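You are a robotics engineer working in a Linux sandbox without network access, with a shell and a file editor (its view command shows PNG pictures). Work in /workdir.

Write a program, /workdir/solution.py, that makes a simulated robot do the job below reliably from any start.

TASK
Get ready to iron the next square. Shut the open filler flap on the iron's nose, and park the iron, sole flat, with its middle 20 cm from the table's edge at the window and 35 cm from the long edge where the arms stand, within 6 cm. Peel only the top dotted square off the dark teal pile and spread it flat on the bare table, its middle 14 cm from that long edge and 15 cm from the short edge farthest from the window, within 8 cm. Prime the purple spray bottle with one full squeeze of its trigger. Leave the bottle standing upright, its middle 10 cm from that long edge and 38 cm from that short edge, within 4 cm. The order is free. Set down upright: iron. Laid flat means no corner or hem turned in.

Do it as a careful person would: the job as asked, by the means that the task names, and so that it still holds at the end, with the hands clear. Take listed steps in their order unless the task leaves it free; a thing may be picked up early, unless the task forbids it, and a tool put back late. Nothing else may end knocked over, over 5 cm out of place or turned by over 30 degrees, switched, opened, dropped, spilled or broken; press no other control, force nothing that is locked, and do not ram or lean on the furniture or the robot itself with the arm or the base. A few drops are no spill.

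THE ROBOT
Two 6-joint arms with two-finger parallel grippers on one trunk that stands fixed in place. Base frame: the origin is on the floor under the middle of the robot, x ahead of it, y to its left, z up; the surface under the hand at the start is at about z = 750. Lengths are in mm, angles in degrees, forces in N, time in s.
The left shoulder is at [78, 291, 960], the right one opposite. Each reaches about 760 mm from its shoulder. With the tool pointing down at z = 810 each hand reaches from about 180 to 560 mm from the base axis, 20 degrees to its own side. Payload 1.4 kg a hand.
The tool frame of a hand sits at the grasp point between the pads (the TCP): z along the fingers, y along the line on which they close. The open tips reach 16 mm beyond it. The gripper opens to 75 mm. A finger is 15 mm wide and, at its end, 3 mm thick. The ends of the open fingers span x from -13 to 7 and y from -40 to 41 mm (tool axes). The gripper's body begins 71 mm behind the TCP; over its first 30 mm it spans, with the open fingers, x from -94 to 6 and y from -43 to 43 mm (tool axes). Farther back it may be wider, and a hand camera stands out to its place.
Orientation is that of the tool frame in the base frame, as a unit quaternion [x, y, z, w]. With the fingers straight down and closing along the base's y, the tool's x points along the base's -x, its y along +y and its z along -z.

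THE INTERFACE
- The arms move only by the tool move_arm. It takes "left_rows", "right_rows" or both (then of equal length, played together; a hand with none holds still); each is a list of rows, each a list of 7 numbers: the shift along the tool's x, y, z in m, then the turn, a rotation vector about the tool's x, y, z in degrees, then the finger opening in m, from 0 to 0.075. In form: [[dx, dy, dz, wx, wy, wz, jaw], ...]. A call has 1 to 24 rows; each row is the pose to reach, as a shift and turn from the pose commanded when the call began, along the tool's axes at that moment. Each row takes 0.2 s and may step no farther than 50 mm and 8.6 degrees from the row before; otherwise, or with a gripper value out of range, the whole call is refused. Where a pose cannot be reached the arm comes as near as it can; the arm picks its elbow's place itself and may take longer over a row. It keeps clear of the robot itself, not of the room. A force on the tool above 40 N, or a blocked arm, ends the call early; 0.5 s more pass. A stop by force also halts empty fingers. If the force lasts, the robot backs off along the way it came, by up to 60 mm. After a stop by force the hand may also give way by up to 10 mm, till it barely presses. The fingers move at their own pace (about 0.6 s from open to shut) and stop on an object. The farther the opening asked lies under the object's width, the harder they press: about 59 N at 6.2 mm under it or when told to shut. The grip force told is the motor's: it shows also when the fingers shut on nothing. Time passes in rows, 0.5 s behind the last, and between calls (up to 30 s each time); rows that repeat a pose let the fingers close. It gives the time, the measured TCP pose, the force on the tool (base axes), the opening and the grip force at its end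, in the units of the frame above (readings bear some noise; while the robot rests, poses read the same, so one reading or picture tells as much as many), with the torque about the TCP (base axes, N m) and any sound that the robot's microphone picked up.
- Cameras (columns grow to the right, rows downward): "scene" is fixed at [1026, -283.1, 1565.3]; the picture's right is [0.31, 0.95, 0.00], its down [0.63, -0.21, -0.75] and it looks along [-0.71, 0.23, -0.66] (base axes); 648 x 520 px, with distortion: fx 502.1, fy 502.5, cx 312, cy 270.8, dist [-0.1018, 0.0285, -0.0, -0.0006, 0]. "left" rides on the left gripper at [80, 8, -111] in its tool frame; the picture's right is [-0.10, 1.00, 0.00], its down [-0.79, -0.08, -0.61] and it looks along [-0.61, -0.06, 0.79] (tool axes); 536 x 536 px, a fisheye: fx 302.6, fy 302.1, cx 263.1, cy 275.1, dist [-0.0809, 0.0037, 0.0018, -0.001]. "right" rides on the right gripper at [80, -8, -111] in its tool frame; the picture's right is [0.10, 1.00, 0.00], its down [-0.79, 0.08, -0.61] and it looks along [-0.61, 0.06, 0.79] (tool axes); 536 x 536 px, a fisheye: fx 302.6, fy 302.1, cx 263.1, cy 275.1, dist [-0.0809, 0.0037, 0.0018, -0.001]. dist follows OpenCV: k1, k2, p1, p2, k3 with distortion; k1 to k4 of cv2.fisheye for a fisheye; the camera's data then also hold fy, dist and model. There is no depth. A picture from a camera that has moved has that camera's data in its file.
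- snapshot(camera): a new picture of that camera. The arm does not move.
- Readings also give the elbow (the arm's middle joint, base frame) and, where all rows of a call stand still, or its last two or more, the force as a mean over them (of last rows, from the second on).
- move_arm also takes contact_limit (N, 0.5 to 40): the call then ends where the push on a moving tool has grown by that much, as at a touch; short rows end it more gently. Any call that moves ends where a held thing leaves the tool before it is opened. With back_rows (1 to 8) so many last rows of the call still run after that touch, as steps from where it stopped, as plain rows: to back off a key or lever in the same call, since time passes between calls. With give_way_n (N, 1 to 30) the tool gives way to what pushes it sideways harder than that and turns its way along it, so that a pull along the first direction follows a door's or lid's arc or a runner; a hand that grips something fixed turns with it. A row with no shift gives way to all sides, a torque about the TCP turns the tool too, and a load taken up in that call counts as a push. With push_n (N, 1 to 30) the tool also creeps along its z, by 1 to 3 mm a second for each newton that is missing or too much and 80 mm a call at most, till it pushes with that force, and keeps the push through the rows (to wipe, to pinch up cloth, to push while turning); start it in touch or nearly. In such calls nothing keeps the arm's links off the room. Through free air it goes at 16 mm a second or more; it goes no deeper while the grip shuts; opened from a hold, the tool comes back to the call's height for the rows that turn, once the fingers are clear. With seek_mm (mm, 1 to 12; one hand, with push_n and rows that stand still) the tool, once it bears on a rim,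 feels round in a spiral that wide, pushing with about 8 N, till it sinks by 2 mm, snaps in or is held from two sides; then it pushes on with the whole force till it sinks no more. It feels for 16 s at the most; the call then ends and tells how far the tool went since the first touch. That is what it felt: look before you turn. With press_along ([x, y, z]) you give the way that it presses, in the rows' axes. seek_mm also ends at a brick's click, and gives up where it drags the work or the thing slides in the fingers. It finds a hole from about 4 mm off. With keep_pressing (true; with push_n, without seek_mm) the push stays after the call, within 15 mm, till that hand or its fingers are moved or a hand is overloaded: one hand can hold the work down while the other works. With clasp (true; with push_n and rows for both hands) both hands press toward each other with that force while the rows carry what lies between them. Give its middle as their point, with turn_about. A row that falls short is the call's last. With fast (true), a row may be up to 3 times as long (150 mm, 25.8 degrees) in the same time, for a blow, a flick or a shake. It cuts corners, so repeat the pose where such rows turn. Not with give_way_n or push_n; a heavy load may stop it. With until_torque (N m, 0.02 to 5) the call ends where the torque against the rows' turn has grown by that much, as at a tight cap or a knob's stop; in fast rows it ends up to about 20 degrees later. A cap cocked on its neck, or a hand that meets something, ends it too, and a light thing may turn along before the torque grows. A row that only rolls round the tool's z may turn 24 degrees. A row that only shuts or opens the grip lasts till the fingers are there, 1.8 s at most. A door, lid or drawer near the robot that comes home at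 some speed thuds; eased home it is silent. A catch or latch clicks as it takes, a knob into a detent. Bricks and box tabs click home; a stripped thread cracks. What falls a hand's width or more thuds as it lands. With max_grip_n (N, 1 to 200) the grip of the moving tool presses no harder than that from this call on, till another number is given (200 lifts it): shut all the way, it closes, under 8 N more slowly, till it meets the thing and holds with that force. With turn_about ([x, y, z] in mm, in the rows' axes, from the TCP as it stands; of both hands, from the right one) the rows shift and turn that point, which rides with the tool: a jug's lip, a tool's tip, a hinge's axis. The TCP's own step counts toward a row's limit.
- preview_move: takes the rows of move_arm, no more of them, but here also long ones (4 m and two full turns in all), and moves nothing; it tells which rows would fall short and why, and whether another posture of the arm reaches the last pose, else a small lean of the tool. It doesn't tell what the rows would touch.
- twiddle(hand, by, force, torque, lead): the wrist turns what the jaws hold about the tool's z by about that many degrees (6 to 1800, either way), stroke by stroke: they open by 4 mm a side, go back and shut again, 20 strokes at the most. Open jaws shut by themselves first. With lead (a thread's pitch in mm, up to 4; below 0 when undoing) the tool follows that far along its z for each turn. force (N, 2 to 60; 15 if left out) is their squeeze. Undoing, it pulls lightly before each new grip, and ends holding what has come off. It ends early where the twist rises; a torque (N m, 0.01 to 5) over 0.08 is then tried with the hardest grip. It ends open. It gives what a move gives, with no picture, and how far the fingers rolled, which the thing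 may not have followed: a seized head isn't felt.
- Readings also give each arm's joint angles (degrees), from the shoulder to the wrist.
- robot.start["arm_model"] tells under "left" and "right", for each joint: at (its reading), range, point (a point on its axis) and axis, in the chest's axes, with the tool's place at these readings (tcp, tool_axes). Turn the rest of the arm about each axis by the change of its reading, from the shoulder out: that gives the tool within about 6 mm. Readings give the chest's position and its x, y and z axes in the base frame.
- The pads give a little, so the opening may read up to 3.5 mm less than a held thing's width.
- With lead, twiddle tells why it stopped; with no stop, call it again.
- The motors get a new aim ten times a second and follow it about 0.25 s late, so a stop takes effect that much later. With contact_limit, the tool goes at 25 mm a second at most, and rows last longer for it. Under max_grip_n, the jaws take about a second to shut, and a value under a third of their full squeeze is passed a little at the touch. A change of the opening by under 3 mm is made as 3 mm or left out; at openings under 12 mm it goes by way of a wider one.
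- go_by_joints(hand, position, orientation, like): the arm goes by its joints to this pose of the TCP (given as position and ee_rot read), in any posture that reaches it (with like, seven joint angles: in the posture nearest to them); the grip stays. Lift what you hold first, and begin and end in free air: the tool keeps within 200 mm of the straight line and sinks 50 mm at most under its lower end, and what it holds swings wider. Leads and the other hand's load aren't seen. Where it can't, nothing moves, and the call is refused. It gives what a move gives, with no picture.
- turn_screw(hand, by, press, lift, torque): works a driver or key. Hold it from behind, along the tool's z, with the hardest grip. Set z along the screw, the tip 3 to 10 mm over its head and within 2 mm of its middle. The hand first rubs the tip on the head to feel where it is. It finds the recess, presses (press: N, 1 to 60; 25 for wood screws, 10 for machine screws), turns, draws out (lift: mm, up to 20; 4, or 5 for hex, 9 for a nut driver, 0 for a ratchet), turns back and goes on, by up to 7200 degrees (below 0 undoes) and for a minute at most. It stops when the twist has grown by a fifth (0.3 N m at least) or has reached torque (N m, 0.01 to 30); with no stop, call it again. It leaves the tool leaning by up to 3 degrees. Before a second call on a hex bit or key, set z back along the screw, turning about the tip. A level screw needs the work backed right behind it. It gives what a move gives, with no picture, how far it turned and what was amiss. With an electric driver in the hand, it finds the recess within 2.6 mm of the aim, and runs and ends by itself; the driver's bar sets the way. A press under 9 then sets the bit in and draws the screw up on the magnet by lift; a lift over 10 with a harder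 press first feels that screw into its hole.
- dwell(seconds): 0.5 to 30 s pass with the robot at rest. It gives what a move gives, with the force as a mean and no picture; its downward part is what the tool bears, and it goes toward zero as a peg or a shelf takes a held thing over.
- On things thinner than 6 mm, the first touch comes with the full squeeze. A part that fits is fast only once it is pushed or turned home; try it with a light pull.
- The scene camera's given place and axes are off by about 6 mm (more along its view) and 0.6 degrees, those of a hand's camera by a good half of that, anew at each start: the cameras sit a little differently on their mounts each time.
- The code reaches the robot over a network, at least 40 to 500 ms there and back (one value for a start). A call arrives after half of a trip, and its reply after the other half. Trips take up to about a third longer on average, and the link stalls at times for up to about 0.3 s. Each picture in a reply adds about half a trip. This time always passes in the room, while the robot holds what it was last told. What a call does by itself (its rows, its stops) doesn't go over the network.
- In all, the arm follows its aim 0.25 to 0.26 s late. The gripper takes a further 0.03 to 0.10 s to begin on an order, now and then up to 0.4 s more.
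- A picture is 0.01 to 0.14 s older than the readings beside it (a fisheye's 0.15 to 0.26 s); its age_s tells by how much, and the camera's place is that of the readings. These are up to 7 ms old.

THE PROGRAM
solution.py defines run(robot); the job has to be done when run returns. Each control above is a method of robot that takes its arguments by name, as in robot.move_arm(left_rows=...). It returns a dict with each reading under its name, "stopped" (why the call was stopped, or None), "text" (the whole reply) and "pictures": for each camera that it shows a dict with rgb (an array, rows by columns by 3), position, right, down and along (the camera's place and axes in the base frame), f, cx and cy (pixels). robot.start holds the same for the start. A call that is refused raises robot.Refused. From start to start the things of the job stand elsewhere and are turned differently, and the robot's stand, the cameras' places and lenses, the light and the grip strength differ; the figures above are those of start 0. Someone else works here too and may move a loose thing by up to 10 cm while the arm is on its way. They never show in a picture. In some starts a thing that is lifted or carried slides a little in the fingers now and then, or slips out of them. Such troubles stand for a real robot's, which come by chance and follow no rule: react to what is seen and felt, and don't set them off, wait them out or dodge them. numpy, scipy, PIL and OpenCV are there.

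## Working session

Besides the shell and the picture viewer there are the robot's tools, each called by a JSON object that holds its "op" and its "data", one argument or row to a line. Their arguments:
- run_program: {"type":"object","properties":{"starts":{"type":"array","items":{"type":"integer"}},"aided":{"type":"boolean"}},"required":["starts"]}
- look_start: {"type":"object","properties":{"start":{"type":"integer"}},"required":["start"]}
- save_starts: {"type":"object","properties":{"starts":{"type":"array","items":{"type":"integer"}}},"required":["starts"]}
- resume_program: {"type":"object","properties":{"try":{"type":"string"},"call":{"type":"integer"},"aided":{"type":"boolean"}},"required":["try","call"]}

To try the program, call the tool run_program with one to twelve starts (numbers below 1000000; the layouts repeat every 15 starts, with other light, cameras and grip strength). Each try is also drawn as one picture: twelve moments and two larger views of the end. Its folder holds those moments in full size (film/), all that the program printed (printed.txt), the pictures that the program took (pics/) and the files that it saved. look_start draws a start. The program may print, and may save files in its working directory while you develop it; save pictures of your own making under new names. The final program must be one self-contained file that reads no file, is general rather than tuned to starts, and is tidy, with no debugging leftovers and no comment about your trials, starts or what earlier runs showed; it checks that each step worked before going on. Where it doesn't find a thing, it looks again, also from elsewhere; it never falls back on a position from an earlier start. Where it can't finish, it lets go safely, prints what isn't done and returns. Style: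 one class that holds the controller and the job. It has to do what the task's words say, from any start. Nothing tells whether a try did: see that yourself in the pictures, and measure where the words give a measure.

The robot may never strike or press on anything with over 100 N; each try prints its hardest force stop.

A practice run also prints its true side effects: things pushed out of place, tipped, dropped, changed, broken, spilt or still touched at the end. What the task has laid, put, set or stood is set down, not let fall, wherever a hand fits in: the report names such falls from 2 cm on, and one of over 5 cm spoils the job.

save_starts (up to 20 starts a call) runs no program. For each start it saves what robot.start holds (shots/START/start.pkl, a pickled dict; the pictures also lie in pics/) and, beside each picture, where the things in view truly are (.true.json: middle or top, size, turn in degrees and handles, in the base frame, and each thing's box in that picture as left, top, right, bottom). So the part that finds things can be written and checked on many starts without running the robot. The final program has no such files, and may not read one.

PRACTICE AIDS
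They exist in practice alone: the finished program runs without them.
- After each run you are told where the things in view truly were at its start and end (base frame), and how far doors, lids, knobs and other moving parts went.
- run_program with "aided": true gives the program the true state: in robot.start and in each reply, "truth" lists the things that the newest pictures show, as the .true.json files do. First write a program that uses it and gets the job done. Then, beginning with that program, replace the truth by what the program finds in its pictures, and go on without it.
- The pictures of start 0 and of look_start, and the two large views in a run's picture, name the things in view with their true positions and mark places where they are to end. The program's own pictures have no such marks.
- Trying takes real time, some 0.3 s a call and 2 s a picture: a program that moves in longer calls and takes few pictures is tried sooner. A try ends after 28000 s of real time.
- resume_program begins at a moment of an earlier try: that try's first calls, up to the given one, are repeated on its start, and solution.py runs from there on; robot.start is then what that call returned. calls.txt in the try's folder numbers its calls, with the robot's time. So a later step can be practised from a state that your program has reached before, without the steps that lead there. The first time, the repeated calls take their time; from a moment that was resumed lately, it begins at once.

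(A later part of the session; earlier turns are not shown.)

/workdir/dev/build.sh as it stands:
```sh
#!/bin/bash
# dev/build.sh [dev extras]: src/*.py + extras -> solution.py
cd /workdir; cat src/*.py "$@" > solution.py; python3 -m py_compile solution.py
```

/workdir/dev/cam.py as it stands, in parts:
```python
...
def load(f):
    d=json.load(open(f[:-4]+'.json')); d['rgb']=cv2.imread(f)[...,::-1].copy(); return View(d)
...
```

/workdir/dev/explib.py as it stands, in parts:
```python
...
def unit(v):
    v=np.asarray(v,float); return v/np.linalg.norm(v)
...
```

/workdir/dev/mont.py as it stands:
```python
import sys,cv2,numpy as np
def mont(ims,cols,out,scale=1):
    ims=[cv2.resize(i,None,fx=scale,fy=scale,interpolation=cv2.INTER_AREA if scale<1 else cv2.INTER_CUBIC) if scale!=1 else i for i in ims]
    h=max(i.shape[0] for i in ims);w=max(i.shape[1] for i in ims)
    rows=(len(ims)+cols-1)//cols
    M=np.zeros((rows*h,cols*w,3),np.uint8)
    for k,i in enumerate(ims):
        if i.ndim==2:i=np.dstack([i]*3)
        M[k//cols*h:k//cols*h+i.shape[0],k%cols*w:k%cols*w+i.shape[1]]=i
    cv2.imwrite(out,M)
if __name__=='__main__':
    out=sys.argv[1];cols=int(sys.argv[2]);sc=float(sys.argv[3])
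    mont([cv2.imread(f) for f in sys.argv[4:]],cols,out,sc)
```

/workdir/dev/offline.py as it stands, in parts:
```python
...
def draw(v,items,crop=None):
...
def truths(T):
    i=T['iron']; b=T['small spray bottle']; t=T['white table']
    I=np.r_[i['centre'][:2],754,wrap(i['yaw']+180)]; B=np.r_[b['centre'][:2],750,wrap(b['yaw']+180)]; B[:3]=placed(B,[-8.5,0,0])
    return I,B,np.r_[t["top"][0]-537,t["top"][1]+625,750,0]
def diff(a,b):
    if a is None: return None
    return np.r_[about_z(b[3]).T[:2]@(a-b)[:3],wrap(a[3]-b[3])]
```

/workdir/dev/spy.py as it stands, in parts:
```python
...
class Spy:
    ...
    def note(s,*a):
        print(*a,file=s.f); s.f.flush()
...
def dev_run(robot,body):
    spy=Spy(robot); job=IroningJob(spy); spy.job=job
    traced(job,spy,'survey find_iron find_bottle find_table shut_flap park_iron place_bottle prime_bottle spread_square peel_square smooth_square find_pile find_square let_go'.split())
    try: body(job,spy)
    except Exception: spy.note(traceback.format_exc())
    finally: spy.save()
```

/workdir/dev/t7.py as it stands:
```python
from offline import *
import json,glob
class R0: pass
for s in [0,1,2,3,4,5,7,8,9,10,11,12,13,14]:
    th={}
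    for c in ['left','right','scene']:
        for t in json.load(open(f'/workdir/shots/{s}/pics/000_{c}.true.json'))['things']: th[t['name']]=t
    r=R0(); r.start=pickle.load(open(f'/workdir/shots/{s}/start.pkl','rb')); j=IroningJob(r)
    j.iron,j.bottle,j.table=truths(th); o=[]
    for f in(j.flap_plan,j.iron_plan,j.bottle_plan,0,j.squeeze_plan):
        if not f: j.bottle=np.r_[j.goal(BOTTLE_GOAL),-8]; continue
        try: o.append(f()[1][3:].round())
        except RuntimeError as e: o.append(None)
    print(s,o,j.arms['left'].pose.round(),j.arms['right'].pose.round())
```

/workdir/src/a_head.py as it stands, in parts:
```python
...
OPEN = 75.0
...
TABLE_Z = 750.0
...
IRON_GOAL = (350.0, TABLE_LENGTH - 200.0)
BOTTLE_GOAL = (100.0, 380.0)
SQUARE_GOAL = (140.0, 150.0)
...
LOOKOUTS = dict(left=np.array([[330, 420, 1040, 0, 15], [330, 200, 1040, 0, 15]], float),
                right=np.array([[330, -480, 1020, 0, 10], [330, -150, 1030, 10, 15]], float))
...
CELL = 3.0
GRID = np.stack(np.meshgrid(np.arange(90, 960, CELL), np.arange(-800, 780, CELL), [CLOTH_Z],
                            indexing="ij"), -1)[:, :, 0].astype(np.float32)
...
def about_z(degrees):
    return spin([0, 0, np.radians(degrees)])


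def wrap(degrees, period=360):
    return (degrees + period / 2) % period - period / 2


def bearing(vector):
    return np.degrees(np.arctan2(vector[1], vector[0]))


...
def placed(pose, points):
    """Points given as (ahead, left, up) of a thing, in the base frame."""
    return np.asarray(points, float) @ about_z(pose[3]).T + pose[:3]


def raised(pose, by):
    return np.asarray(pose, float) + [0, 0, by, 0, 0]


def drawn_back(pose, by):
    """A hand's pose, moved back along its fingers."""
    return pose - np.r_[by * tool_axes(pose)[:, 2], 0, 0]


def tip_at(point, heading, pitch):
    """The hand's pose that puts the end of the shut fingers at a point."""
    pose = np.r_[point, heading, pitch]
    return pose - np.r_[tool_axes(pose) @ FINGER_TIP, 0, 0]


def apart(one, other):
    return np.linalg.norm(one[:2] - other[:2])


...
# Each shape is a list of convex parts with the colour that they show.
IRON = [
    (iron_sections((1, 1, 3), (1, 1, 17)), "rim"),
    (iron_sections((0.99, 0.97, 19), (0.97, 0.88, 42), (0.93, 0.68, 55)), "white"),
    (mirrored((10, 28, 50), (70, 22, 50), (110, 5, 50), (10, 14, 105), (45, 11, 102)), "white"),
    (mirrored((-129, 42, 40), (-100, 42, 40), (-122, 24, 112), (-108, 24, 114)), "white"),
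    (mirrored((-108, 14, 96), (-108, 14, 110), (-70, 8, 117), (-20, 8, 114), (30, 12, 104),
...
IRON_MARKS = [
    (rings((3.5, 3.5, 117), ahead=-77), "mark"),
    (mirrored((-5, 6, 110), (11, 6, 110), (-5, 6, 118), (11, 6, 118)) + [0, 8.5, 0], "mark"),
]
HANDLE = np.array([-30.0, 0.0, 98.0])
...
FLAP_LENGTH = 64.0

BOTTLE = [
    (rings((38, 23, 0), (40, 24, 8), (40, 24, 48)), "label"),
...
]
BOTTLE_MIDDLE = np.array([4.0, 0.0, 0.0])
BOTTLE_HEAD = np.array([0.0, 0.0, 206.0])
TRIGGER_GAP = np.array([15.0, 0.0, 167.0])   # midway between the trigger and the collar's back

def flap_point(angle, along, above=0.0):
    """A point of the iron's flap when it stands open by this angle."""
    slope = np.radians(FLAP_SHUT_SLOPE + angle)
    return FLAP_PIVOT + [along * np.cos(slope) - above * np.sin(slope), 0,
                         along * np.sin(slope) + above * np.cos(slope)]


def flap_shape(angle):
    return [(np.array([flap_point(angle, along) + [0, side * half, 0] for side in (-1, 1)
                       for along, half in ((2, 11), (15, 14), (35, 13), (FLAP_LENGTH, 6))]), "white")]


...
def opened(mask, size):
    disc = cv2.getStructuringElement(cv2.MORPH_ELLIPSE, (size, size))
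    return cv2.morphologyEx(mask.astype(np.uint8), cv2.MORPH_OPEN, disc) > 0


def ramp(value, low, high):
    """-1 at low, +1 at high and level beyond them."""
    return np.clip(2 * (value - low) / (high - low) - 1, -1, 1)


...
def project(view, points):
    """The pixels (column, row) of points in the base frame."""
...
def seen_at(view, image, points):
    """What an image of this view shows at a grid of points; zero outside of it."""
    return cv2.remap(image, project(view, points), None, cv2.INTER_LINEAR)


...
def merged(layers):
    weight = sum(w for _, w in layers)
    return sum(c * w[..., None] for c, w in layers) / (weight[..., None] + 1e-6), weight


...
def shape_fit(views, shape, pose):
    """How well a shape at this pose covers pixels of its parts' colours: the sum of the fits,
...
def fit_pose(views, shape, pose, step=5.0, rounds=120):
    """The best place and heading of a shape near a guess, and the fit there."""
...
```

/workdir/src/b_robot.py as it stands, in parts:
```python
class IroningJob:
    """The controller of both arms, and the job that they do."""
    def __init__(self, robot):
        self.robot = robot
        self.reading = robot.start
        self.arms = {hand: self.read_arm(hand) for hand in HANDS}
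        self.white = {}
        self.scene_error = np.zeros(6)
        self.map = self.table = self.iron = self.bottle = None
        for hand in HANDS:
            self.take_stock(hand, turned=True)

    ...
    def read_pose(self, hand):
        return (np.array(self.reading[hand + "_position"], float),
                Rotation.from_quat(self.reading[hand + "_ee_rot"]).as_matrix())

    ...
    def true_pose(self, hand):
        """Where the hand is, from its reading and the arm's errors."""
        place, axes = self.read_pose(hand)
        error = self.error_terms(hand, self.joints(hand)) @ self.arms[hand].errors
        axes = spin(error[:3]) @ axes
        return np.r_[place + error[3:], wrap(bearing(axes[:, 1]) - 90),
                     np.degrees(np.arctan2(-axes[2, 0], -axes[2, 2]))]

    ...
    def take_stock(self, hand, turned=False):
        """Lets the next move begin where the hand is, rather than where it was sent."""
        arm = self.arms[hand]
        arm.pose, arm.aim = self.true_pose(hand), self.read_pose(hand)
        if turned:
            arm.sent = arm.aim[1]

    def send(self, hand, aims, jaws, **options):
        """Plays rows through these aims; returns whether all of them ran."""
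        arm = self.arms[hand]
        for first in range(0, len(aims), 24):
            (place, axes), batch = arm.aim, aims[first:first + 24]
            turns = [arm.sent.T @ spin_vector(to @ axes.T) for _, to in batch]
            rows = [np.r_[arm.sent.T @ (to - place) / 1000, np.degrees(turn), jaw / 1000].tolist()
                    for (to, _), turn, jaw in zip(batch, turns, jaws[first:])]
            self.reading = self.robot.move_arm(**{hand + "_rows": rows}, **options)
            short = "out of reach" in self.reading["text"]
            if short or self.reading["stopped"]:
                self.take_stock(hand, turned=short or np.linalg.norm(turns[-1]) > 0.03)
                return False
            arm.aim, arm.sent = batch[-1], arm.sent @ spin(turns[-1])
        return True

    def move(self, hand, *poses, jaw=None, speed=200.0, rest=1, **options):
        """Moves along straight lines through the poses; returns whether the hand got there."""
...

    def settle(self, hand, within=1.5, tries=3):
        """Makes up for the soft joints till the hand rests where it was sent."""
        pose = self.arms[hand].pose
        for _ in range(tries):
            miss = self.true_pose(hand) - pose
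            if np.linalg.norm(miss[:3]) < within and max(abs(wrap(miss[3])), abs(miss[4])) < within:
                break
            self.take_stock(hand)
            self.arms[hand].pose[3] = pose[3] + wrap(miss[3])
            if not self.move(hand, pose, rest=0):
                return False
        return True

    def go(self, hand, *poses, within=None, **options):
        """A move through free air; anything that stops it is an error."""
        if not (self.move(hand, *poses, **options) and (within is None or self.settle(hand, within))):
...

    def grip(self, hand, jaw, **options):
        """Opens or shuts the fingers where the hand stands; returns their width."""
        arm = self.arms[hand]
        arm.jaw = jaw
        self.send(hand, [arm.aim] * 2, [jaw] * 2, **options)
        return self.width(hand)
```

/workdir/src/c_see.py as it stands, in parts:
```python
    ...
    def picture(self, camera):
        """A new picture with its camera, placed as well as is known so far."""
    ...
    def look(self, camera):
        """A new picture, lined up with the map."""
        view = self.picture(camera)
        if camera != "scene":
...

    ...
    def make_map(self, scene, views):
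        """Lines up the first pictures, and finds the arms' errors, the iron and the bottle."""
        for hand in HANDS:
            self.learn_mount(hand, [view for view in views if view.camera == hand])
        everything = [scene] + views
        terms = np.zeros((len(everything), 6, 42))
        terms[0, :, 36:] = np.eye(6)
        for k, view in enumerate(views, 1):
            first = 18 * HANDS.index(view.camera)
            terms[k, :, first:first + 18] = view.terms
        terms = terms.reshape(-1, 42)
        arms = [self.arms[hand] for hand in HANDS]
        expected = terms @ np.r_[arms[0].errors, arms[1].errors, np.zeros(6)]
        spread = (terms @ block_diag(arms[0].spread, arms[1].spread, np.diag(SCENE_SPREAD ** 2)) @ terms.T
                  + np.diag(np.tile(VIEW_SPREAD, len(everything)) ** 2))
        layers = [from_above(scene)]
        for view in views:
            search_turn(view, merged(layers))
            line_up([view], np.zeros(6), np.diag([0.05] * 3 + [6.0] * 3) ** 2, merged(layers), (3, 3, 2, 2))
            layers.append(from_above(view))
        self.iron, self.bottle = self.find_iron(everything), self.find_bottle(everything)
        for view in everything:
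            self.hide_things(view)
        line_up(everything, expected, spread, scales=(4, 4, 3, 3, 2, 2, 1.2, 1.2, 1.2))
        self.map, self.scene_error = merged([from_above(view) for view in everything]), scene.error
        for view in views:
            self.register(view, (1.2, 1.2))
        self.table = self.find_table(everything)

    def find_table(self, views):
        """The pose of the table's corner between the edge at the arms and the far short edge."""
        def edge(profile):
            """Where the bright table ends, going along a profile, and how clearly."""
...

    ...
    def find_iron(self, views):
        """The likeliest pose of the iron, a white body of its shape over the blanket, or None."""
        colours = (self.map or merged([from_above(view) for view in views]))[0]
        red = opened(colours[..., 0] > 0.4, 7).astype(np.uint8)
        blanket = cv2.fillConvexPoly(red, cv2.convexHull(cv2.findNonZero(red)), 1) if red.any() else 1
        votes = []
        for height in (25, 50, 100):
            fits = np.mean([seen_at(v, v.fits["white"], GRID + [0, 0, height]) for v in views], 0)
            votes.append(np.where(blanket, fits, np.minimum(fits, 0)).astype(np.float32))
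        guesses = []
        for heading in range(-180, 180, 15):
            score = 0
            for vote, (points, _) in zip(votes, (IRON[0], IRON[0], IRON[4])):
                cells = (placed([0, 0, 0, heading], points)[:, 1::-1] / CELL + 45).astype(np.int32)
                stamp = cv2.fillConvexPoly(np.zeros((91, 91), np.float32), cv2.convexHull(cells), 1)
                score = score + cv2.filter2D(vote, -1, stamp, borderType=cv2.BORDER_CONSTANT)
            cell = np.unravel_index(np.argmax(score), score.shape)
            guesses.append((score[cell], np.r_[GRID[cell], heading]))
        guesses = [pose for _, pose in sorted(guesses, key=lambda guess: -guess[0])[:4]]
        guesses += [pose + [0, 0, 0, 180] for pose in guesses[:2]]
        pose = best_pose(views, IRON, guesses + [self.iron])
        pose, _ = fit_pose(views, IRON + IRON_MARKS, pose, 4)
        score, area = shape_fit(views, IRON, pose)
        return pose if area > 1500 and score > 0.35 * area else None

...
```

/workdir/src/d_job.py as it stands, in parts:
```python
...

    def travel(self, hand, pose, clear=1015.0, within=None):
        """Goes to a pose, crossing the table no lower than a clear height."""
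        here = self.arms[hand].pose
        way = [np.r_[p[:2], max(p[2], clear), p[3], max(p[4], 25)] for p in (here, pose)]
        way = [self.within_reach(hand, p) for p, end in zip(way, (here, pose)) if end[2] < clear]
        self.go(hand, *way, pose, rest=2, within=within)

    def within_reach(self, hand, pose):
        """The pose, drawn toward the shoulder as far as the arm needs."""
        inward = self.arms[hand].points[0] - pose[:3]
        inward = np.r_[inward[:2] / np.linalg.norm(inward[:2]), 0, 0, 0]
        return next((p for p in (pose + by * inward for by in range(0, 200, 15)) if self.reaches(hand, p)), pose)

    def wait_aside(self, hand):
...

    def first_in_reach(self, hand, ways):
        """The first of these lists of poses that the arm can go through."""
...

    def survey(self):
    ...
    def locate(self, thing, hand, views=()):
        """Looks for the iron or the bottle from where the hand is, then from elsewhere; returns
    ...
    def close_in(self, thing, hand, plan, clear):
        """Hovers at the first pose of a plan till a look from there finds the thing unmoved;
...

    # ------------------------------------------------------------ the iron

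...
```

View /workdir/out/m1.png

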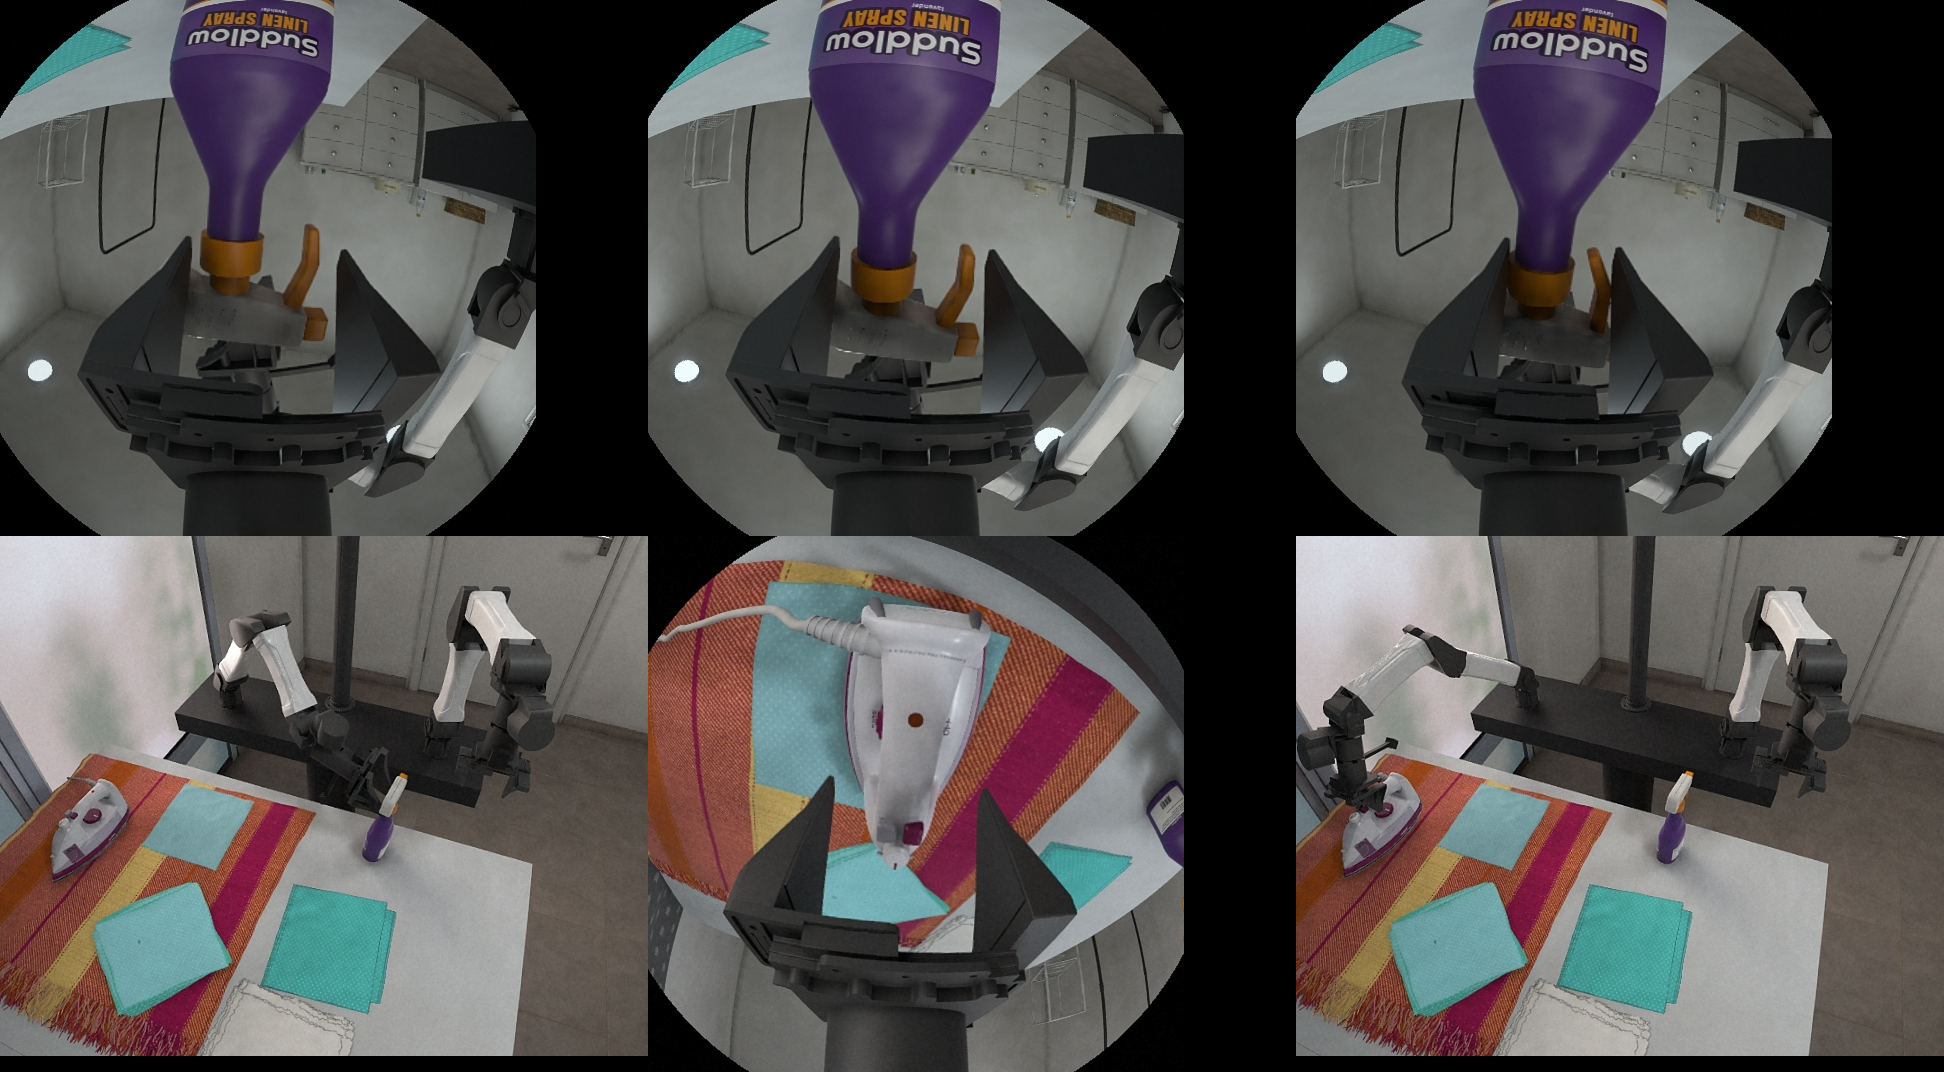

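```bash
cd /workdir
python3 - <<'E'
s=open('src/b_robot.py').read()
a=s.index('    def settle'); b=s.index('    def grip(')
s=s[:a]+'''    def go(self, hand, *poses, within=8.0, **options):
        """A move through free air that makes up for the soft joints at its end; anything that
        stops it is an error."""
        goal = np.array(poses[-1], float)
        for _ in range(4):
            if not self.move(hand, *poses, **options):
                raise RuntimeError(f"the {hand} hand was held up: {self.reading['stopped'] or 'out of reach'}")
            miss = self.true_pose(hand) - goal
            miss[3] = wrap(miss[3])
            if np.linalg.norm(miss[:3]) < within and np.abs(miss[3:]).max() < max(within / 2, 1.5):
                break
            poses = [self.arms[hand].pose - miss]

    def back_off(self, hand, pose):
        """Leaves a touch, where the arm has been sent deeper than it stands."""
        self.take_stock(hand)
        self.move(hand, pose, speed=100)
        self.take_stock(hand)
        self.go(hand, pose)

'''+s[b:]
s=s.replace('''            short = "out of reach"''','''            self.clicks += "click" in self.reading["text"]
            short = "out of reach"''')
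s=s.replace("self.map = self.table = self.iron = self.bottle = None","self.clicks = 0\n        self.map = self.table = self.blanket = self.pile = self.iron = self.bottle = None")
s=s.replace('''        arm.pose, arm.aim = self.true_pose(hand), self.read_pose(hand)
''','''        arm.pose, arm.aim = self.true_pose(hand), self.read_pose(hand)
        middle = bearing(arm.pose[:3] - arm.points[0])
        arm.pose[3] = middle + wrap(arm.pose[3] - middle)
''')
open('src/b_robot.py','w').write(s)

s=open('src/c_see.py').read()
a=s.index('        colours = (self.map or'); b=s.index('        guesses = []')
s=s[:a]+'''        edge = cv2.findContours(self.blanket.astype(np.uint8), cv2.RETR_LIST, cv2.CHAIN_APPROX_NONE)[0][0]
        for view in views:
            behind = cv2.fillPoly(np.zeros_like(view.level), [project(
                view, GRID[edge[:, 0, 1], edge[:, 0, 0]]).astype(np.int32)], 1)
            view.fits["iron"] = np.minimum(view.fits["white"], behind)
        votes = [sum(seen_at(view, view.fits["iron"], GRID + [0, 0, height]) for view in views)
                 for height in (25, 50, 100)]
'''+s[b:]
s=s.replace("score > 0.35 * area","score > 0.3 * area")
s=s.replace('''        self.iron, self.bottle = self.find_iron(everything)''','''        self.blanket = filled(opened(merged(layers)[0][..., 0] > 0.4, 7))
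        self.iron, self.bottle = self.find_iron(everything)''')
s=s.rstrip('\n')+'''

    def find_teal(self, views, but=None):
        """The cells of the biggest dark teal patch on the bare table, or None."""
        teal = sum(seen_at(view, view.teal, GRID) * (0.2 if view.camera == "scene" else 1) for view in views)
        teal = opened((teal > 0) & ~self.blanket & (True if but is None else ~but), 3)
        _, labels, sizes, _ = cv2.connectedComponentsWithStats(teal.astype(np.uint8))
        sizes = sizes[1:, cv2.CC_STAT_AREA] * CELL ** 2
        return labels == 1 + sizes.argmax() if sizes.max(initial=0) > 8000 else None

'''
open('src/c_see.py','w').write(s)

s=open('src/a_head.py').read()
a=s.index('IRON = ['); b=s.index('BOTTLE = [')
s=s[:a]+s[a:b].replace('"white"','"iron"')+s[b:]
s=s.replace('''for along, half in ((2, 11), (15, 14), (35, 13), (FLAP_LENGTH, 6))]), "white")]''','''for along, half in ((2, 11), (15, 14), (35, 13), (FLAP_LENGTH, 6))]), "iron")]''')
s=s.replace('''def ramp(''','''def filled(mask):
    """The convex hull of a mask; all of it if it is empty."""
    if not mask.any():
        return ~mask
    mask = mask.astype(np.uint8)
    return cv2.fillConvexPoly(mask, cv2.convexHull(cv2.findNonZero(mask)), 1) > 0


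def box_round(cells):
    """The corners of the smallest rectangle round some cells of the table's grid."""
    return cv2.boxPoints(cv2.minAreaRect(np.ascontiguousarray(GRID[cells][:, :2])))


def ramp(''')
s=s.replace("BOTTLE_MIDDLE = np.array([4.0,","BOTTLE_MIDDLE = np.array([8.0,")
s=s.replace("TRIGGER_GAP = np.array([15.0, 0.0, 167.0])","TRIGGER_GAP = np.array([16.5, 0.0, 157.0])")
s=s.replace('''def apart(''','''def unit(vector):
    return vector / np.linalg.norm(vector)


def apart(''')
open('src/a_head.py','w').write(s)

s=open('src/d_job.py').read()
s=s.replace("clear=1015.0, within=None)","clear=1015.0)").replace("rest=2, within=within)","rest=2)")
s=s.replace("inward = np.r_[inward[:2] / np.linalg.norm(inward[:2]), 0, 0, 0]","inward = np.r_[unit(inward[:2]), 0, 0, 0]")
a=s.index('    # ------------------------------------------------------------ the iron')
s=s[:a]+'''    def carry(self, hand, widths, hover, grasp, *way):
        """Grasps a thing, carries it low along a way, sets it down at its end and lets go."""
        *way, down, off = way
        self.go(hand, hover, within=3)
        self.go(hand, grasp, speed=60, within=2)
        if not widths[0] < self.grip(hand, 0) < widths[1]:
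            raise RuntimeError("the grasp missed")
        sag = np.zeros(5)
        for pose in way:
            self.go(hand, pose + sag, speed=70, within=np.inf)
            self.go(hand, self.arms[hand].pose + pose - self.true_pose(hand), speed=70, within=np.inf)
            sag = self.arms[hand].pose - pose
        self.move(hand, raised(down, -8), speed=40)
        self.grip(hand, OPEN)
        self.go(hand, off, speed=80)

    # ------------------------------------------------------------ the iron

    def flap_plan(self):
        spot = flap_point(0, 47)
        return self.first_in_reach("right", (
            [tip_at(placed(self.iron, [spot[0], 0, height]), self.iron[3], pitch) for height in (180, 88)]
            for pitch in range(0, 41, 5)))

    def shut_flap(self):
        hover, level = self.close_in("iron", "right", self.flap_plan, 940)
        clicks = self.clicks
        self.go("right", hover, jaw=4, within=3)
        self.go("right", raised(level, 15), speed=60, within=2.5)
        self.move("right", level)
        along = (self.arms["right"].sent.T @ about_z(self.iron[3]) @ [-0.31, 0, -0.95]).tolist()
        for force in (6, 10, 15, 22):
            if self.clicks == clicks:
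                self.move("right", rest=12, push_n=force, press_along=along)
        self.back_off("right", hover)
        self.grip("right", OPEN)
        return self.clicks > clicks

    def iron_plan(self):
        heading = self.table[3]
        parked = np.r_[self.goal(IRON_GOAL)[:2], self.iron[2], heading]
        corner = np.r_[min(self.iron[0], parked[0] - 60), parked[1:]]
        stops = [(self.iron, 75), (self.iron, 0), (self.iron, 22), (corner, 22), (parked, 22), (parked, 0),
                 (parked, 75)]
        return self.first_in_reach("right", (
            [np.r_[placed(iron, HANDLE + [0, 0, lift]), iron[3], pitch] for iron, lift in stops]
            for pitch in range(10, 41, 5)))

    def park_iron(self):
        self.carry("right", (24, 44), *self.close_in("iron", "right", self.iron_plan, 940))
        self.iron = np.r_[self.goal(IRON_GOAL)[:2], self.iron[2], self.table[3]]
        self.locate("iron", "right")
        return apart(self.iron, self.goal(IRON_GOAL)) < 30

    # ------------------------------------------------------------ the bottle

    def bottle_plan(self):
        def ways():
            for pitch in (10, 20, 30, 40):
                for heading in sorted((wrap(self.bottle[3] + 35 + turn) - 35 for turn in (0, 180)), key=abs):
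                    nozzle = self.table[3] - 8 + wrap(self.bottle[3] - heading)
                    stood = np.r_[placed(np.r_[self.goal(BOTTLE_GOAL), nozzle], -BOTTLE_MIDDLE), nozzle]
                    grasp = np.r_[placed(self.bottle, BOTTLE_HEAD), heading, pitch]
                    down = np.r_[placed(stood, BOTTLE_HEAD), self.table[3] - 8, pitch]
                    yield [raised(grasp, 60), grasp, raised(grasp, 14), raised(down, 14), down, raised(down, 60)]
        return self.first_in_reach("left", ways())

    def place_bottle(self):
        self.carry("left", (18, 30), *self.close_in("bottle", "left", self.bottle_plan, 1015))
        self.locate("bottle", "left")
        return apart(placed(self.bottle, BOTTLE_MIDDLE), self.goal(BOTTLE_GOAL)) < 18

    def squeeze_plan(self):
        heading = wrap(self.bottle[3] + 20, 180) + 70
        squeezes = [drawn_back(np.r_[placed(self.bottle, TRIGGER_GAP), heading, pitch], 2) for pitch in (85, 78)]
        return self.first_in_reach("right", (
            [np.r_[drawn_back(pose, 100)[:2], 950, heading, 45], drawn_back(pose, 45), pose] for pose in squeezes))

    def prime_bottle(self):
        view, before, squeeze = self.close_in("bottle", "right", self.squeeze_plan, 960)
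        clicks = self.clicks
        self.go("right", drawn_back(before, 30), before, within=2)
        self.go("right", squeeze, speed=40, within=2)
        self.look("right")
        width = self.grip("right", 0)
        self.look("right")
        self.grip("right", OPEN)
        self.go("right", drawn_back(before, 30), speed=60)
        self.go("right", view)
        self.locate("bottle", "right")
        return self.clicks > clicks or 44 < width < 54

    # ------------------------------------------------------------ the square

    def peel_square(self, inset=(42, 58), heading=0, jaw=30, push=3, lift=65, lay_push=3, lay_jaw=45, back=0):
        self.travel("left", LOOKOUTS["left"][0])
        self.pile = self.find_teal([self.look("left"), self.look("scene")])
        box, goal = box_round(self.pile), self.goal(SQUARE_GOAL)[:2] + [10, 10]
        near = min(range(4), key=lambda k: apart(box[k], goal))
        sides = sorted((box[near - 1] - box[near], box[near - 3] - box[near]), key=lambda side: -abs(side[0]))
        spot = box[near] + inset[0] * unit(sides[0]) + inset[1] * unit(sides[1])
        end = goal + unit(np.array([-0.77, 0.64])) * (apart(spot, box.mean(0)) + 8)
        hover, touch, lifted, over, low = self.first_in_reach("left", (
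            [tip_at([*p, TABLE_Z + height], heading, pitch) for p, height in
             ((spot, 70), (spot, 14), (spot + 0.12 * (end - spot), lift), (end, lift), (end + back * unit(spot - end), 6))]
            for pitch in range(0, 31, 5)))
        self.travel("left", hover, 900)
        self.look("left")
        self.go("left", touch, jaw=jaw, speed=80, within=3)
        self.move("left", rest=6, push_n=push)
        self.move("left", jaw=0, rest=6, push_n=push)
        self.look("left")
        self.back_off("left", raised(touch, 25))
        self.look("left")
        self.go("left", lifted, speed=100)
        self.look("scene")
        self.go("left", over, speed=110)
        self.look("scene")
        self.go("left", low, speed=60, within=4)
        self.look("left")
        self.look("scene")
        self.move("left", rest=5, push_n=lay_push)
        self.move("left", jaw=lay_jaw, rest=4, push_n=lay_push)
        self.look("left")
        self.back_off("left", over)
        self.look("left")
        self.go("left", np.r_[goal[0] + 20, goal[1], 980, 0, 0], jaw=OPEN, rest=2)
        self.look("left")
        self.look("scene")

'''
open('src/d_job.py','w').write(s)
E
cat > dev/x1.py <<'E'
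def run(robot):
    def body(j,spy):
        V={327:dict(), 307:dict(heading=45), 372:dict(heading=-45), 336:dict(heading=45,inset=(55,72),jaw=22), 407:dict(heading=0,inset=(55,72),jaw=40,push=2), 246:dict(heading=-45,inset=(55,72),jaw=22,push=5)}
        j.survey(); b=spy.truth['small spray bottle'][0]['centre'][0]; v=V[min(V,key=lambda k:abs(k-b))]; spy.note('variant',v)
        j.place_bottle(); j.wait_aside('left'); j.shut_flap(); j.park_iron(); j.prime_bottle(); j.wait_aside('right'); j.peel_square(**v)
    dev_run(robot,body)
E
dev/build.sh dev/spy.py dev/x1.py; python3 dev/t7.py | cut -c1-100 | head -4
cat >> dev/offline.py <<'E'
class Replay:
    """Replays a Spy log: seek(job,n) makes call number n (1-based, as in notes.txt) the next snapshot."""
    class Refused(Exception): pass
    def __init__(s,run):
        s.L=pickle.load(open(f'/workdir/runs/{run}/log.pkl','rb')); s.start=s.L[0][2]; s.n=0; s.T={}
        for e in s.L:
            for t in e[2].get('truth') or []: s.T.setdefault(t['name'],t)
        s.pics=[(n,e[1]['camera']) for n,e in enumerate(s.L) if e[0]=='snapshot']
    def seek(s,job,n):
        job.reading=[e[2] for e in s.L[:n] if 'time' in e[2]][-1]; s.n=n; return s.L[n][1]['camera']
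    def snapshot(s,camera): return s.L[s.n][2]
    def truth(s,n):
        T={}
        for e in s.L[:n+1]:
            for t in e[2].get('truth') or []: T[t['name']]=t
        return T
    def mapped(s):
        j=IroningJob(s); vs=[j.picture(s.seek(j,n)) for n,_ in s.pics[:7]]; j.make_map(vs[6],vs[2:6]+vs[:2]); return j
E
cat > dev/t10.py <<'E'
from offline import *
r=Replay('006_start0'); j=r.mapped(); I,B,Tb=truths(r.T); print(diff(j.iron,I),diff(j.bottle,B))
for n in(36,46):
    v=j.look(r.seek(j,n)); p=j.find_iron([v]); print(diff(p,I),shape_fit([v],IRON,p))
m=j.find_teal([j.look(r.seek(j,r.pics[3][0])),j.look(r.seek(j,r.pics[6][0]))]); print(box_round(m))
E
python3 dev/t10.py
```

```text
0 [array([14.,  0.]), array([14., 10.]), array([-78.,  10.]), array([82., 85.])] [ 292.  160. 1005. 
1 [array([24.,  5.]), array([24., 20.]), array([ 9., 10.]), array([82., 85.])] [ 282.  178. 1005.   
2 [array([56.,  0.]), array([56., 10.]), array([-44.,  10.]), array([82., 85.])] [ 302.  140. 1006. 
3 [array([52., 10.]), array([52., 20.]), array([-43.,  10.]), array([82., 85.])] [ 310.  126. 1005. 
[  8.1 -10.2  -0.2] [12.3  8.  -0.3]
[ 9.6 -1.3  2.8] (14069.0693359375, np.float64(17444.0))
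[-83.   -3.1 178.6] (24147.00390625, np.float64(35051.0))
[[382.5 268.2]
 [411.8  33.7]
 [658.1  64.5]
 [628.8 299. ]]
```

```bash
cd /workdir; cat > dev/t10.py <<'E'
from offline import *
r=Replay('006_start0'); j=r.mapped(); I,B,Tb=truths(r.T); ims=[]
for n in(36,46):
    v=j.look(r.seek(j,n)); p=j.find_iron([v]); q=fit_pose([v],IRON,j.iron,8)[0];q2=fit_pose([v],IRON+IRON_MARKS,q,4)[0]; print(diff(p,I),shape_fit([v],IRON,p),diff(q,I),diff(q2,I),shape_fit([v],IRON,q))
    ims.append(draw(v,[(IRON+IRON_MARKS,q2)],760)); v.rgb=np.dstack([v.fits['iron']]*3)*100+110; ims.append(draw(v,[(IRON+IRON_MARKS,q2)],760))
mont(ims,4,'out/m1.png',0.6)
E
python3 dev/t10.py
```

```text
[ 9.6 -1.3  2.8] (14069.0693359375, np.float64(17444.0)) [ 7.2 -0.1  3.3] [ 9.7 -1.1  2.2] (14152.640625, np.float64(17242.0))
[-83.   -3.1 178.6] (24147.00390625, np.float64(35051.0)) [12.8 -3.5  1.1] [10.3 -1.4  1.5] (23490.76953125, np.float64(27284.0))
```

View /workdir/out/m1.png

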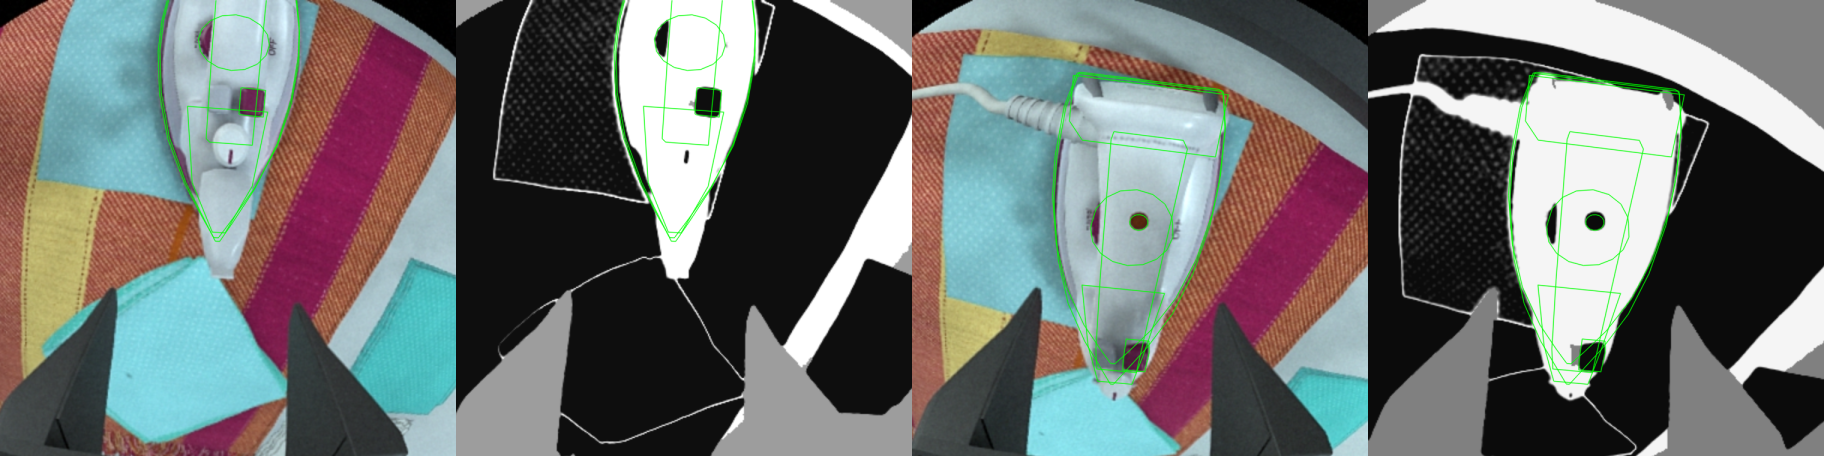

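```bash
cd /workdir; cat > dev/t11.py <<'E'
from offline import *
ims=[]
for run in sys.argv[1:]:
    r=Replay(run); j=r.mapped(); a=j.map[0]
    im=np.clip(np.dstack([128-100*a[...,1],128-100*a[...,0],128+100*a[...,0]]),0,255).astype(np.uint8); im[j.map[1]==0]=0
    cv2.drawContours(im,cv2.findContours(j.blanket.astype(np.uint8),cv2.RETR_LIST,cv2.CHAIN_APPROX_NONE)[0],-1,(255,255,255),1); ims.append(im)
mont(ims,2,'out/m1.png',1.3)
E
python3 dev/t11.py 006_start0 006_start3 006_start4 006_start13
```

```text
(no output)
```

View /workdir/out/m1.png

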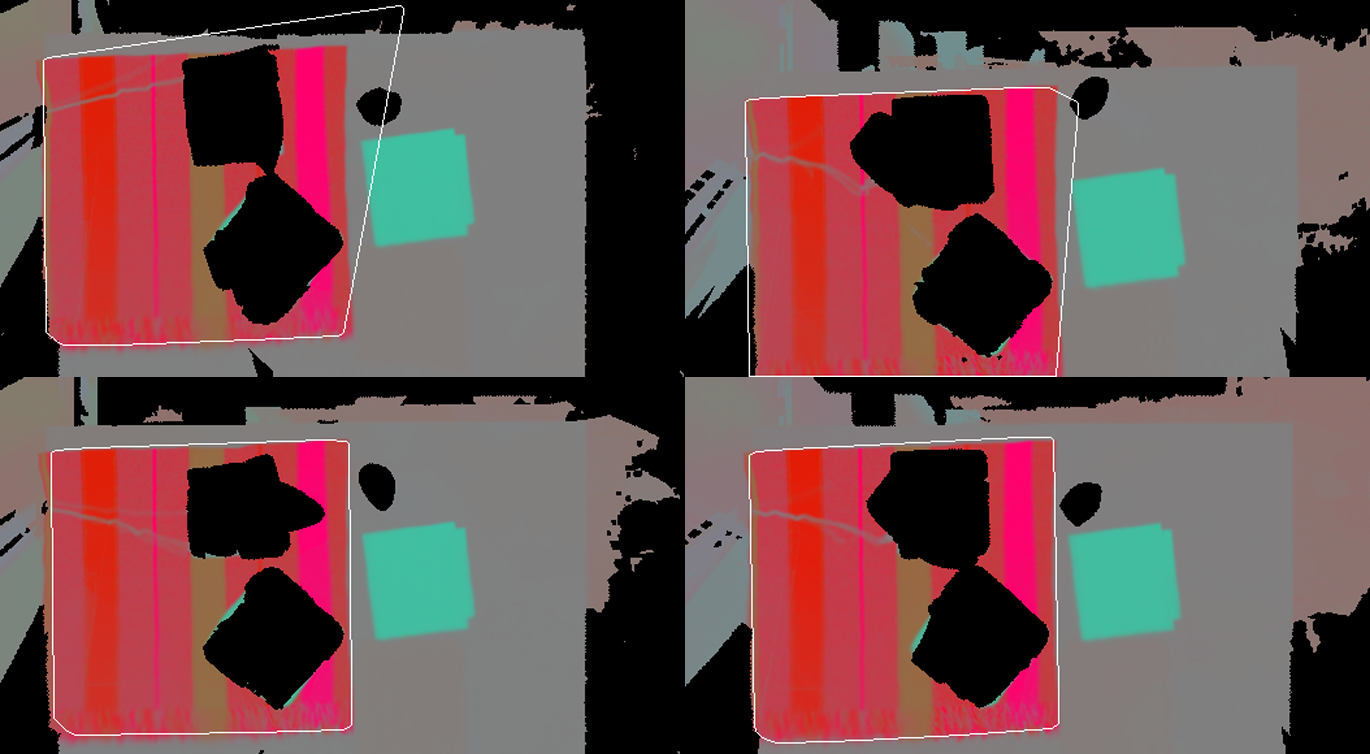

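```bash
cd /workdir; python3 - <<'E'
s=open('src/a_head.py').read()
s=s.replace('''def filled(mask):''','''def patches(mask, least):
    """The connected parts of a mask on the grid that have at least this area, biggest first."""
    _, labels, stats, _ = cv2.connectedComponentsWithStats(mask.astype(np.uint8))
    areas = stats[1:, cv2.CC_STAT_AREA] * CELL ** 2
    return [labels == k + 1 for k in np.argsort(-areas) if areas[k] >= least]


def blanket_in(colours):
    """The cells of the red blanket and of all that lies on it."""
    parts = patches(opened(colours[..., 0] > 0.4, 7), 6000)
    return filled(np.any(parts, 0)) if parts else np.ones(GRID.shape[:2], bool)


def filled(mask):''')
s=s.replace('''    """The convex hull of a mask; all of it if it is empty."""
    if not mask.any():
        return ~mask
''','')
open('src/a_head.py','w').write(s)
s=open('src/c_see.py').read()
s=s.replace("self.blanket = filled(opened(merged(layers)[0][..., 0] > 0.4, 7))","self.blanket = blanket_in(merged(layers)[0])")
s=s.replace("self.table = self.find_table(everything)","self.table, self.blanket = self.find_table(everything), blanket_in(self.map[0])")
a=s.index("        teal = opened((teal")
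s=s[:a]+'''        teal = opened((teal > 0) & ~self.blanket & (True if but is None else ~but), 3)
        return next(iter(patches(teal, 8000)), None)

'''
open('src/c_see.py','w').write(s)
E
python3 dev/t10.py; dev/build.sh dev/spy.py dev/x1.py
```

```text
[ 9.8 -1.3  2.9] (14042.1337890625, np.float64(17473.0)) [ 7.4 -0.3  3.2] [ 9.8 -1.3  2.7] (14162.6533203125, np.float64(17248.0))
[10.3 -1.5  1.5] (23007.998046875, np.float64(27492.0)) [12.3 -3.8  0.8] [10.2 -1.5  1.5] (23478.962890625, np.float64(27327.0))
```

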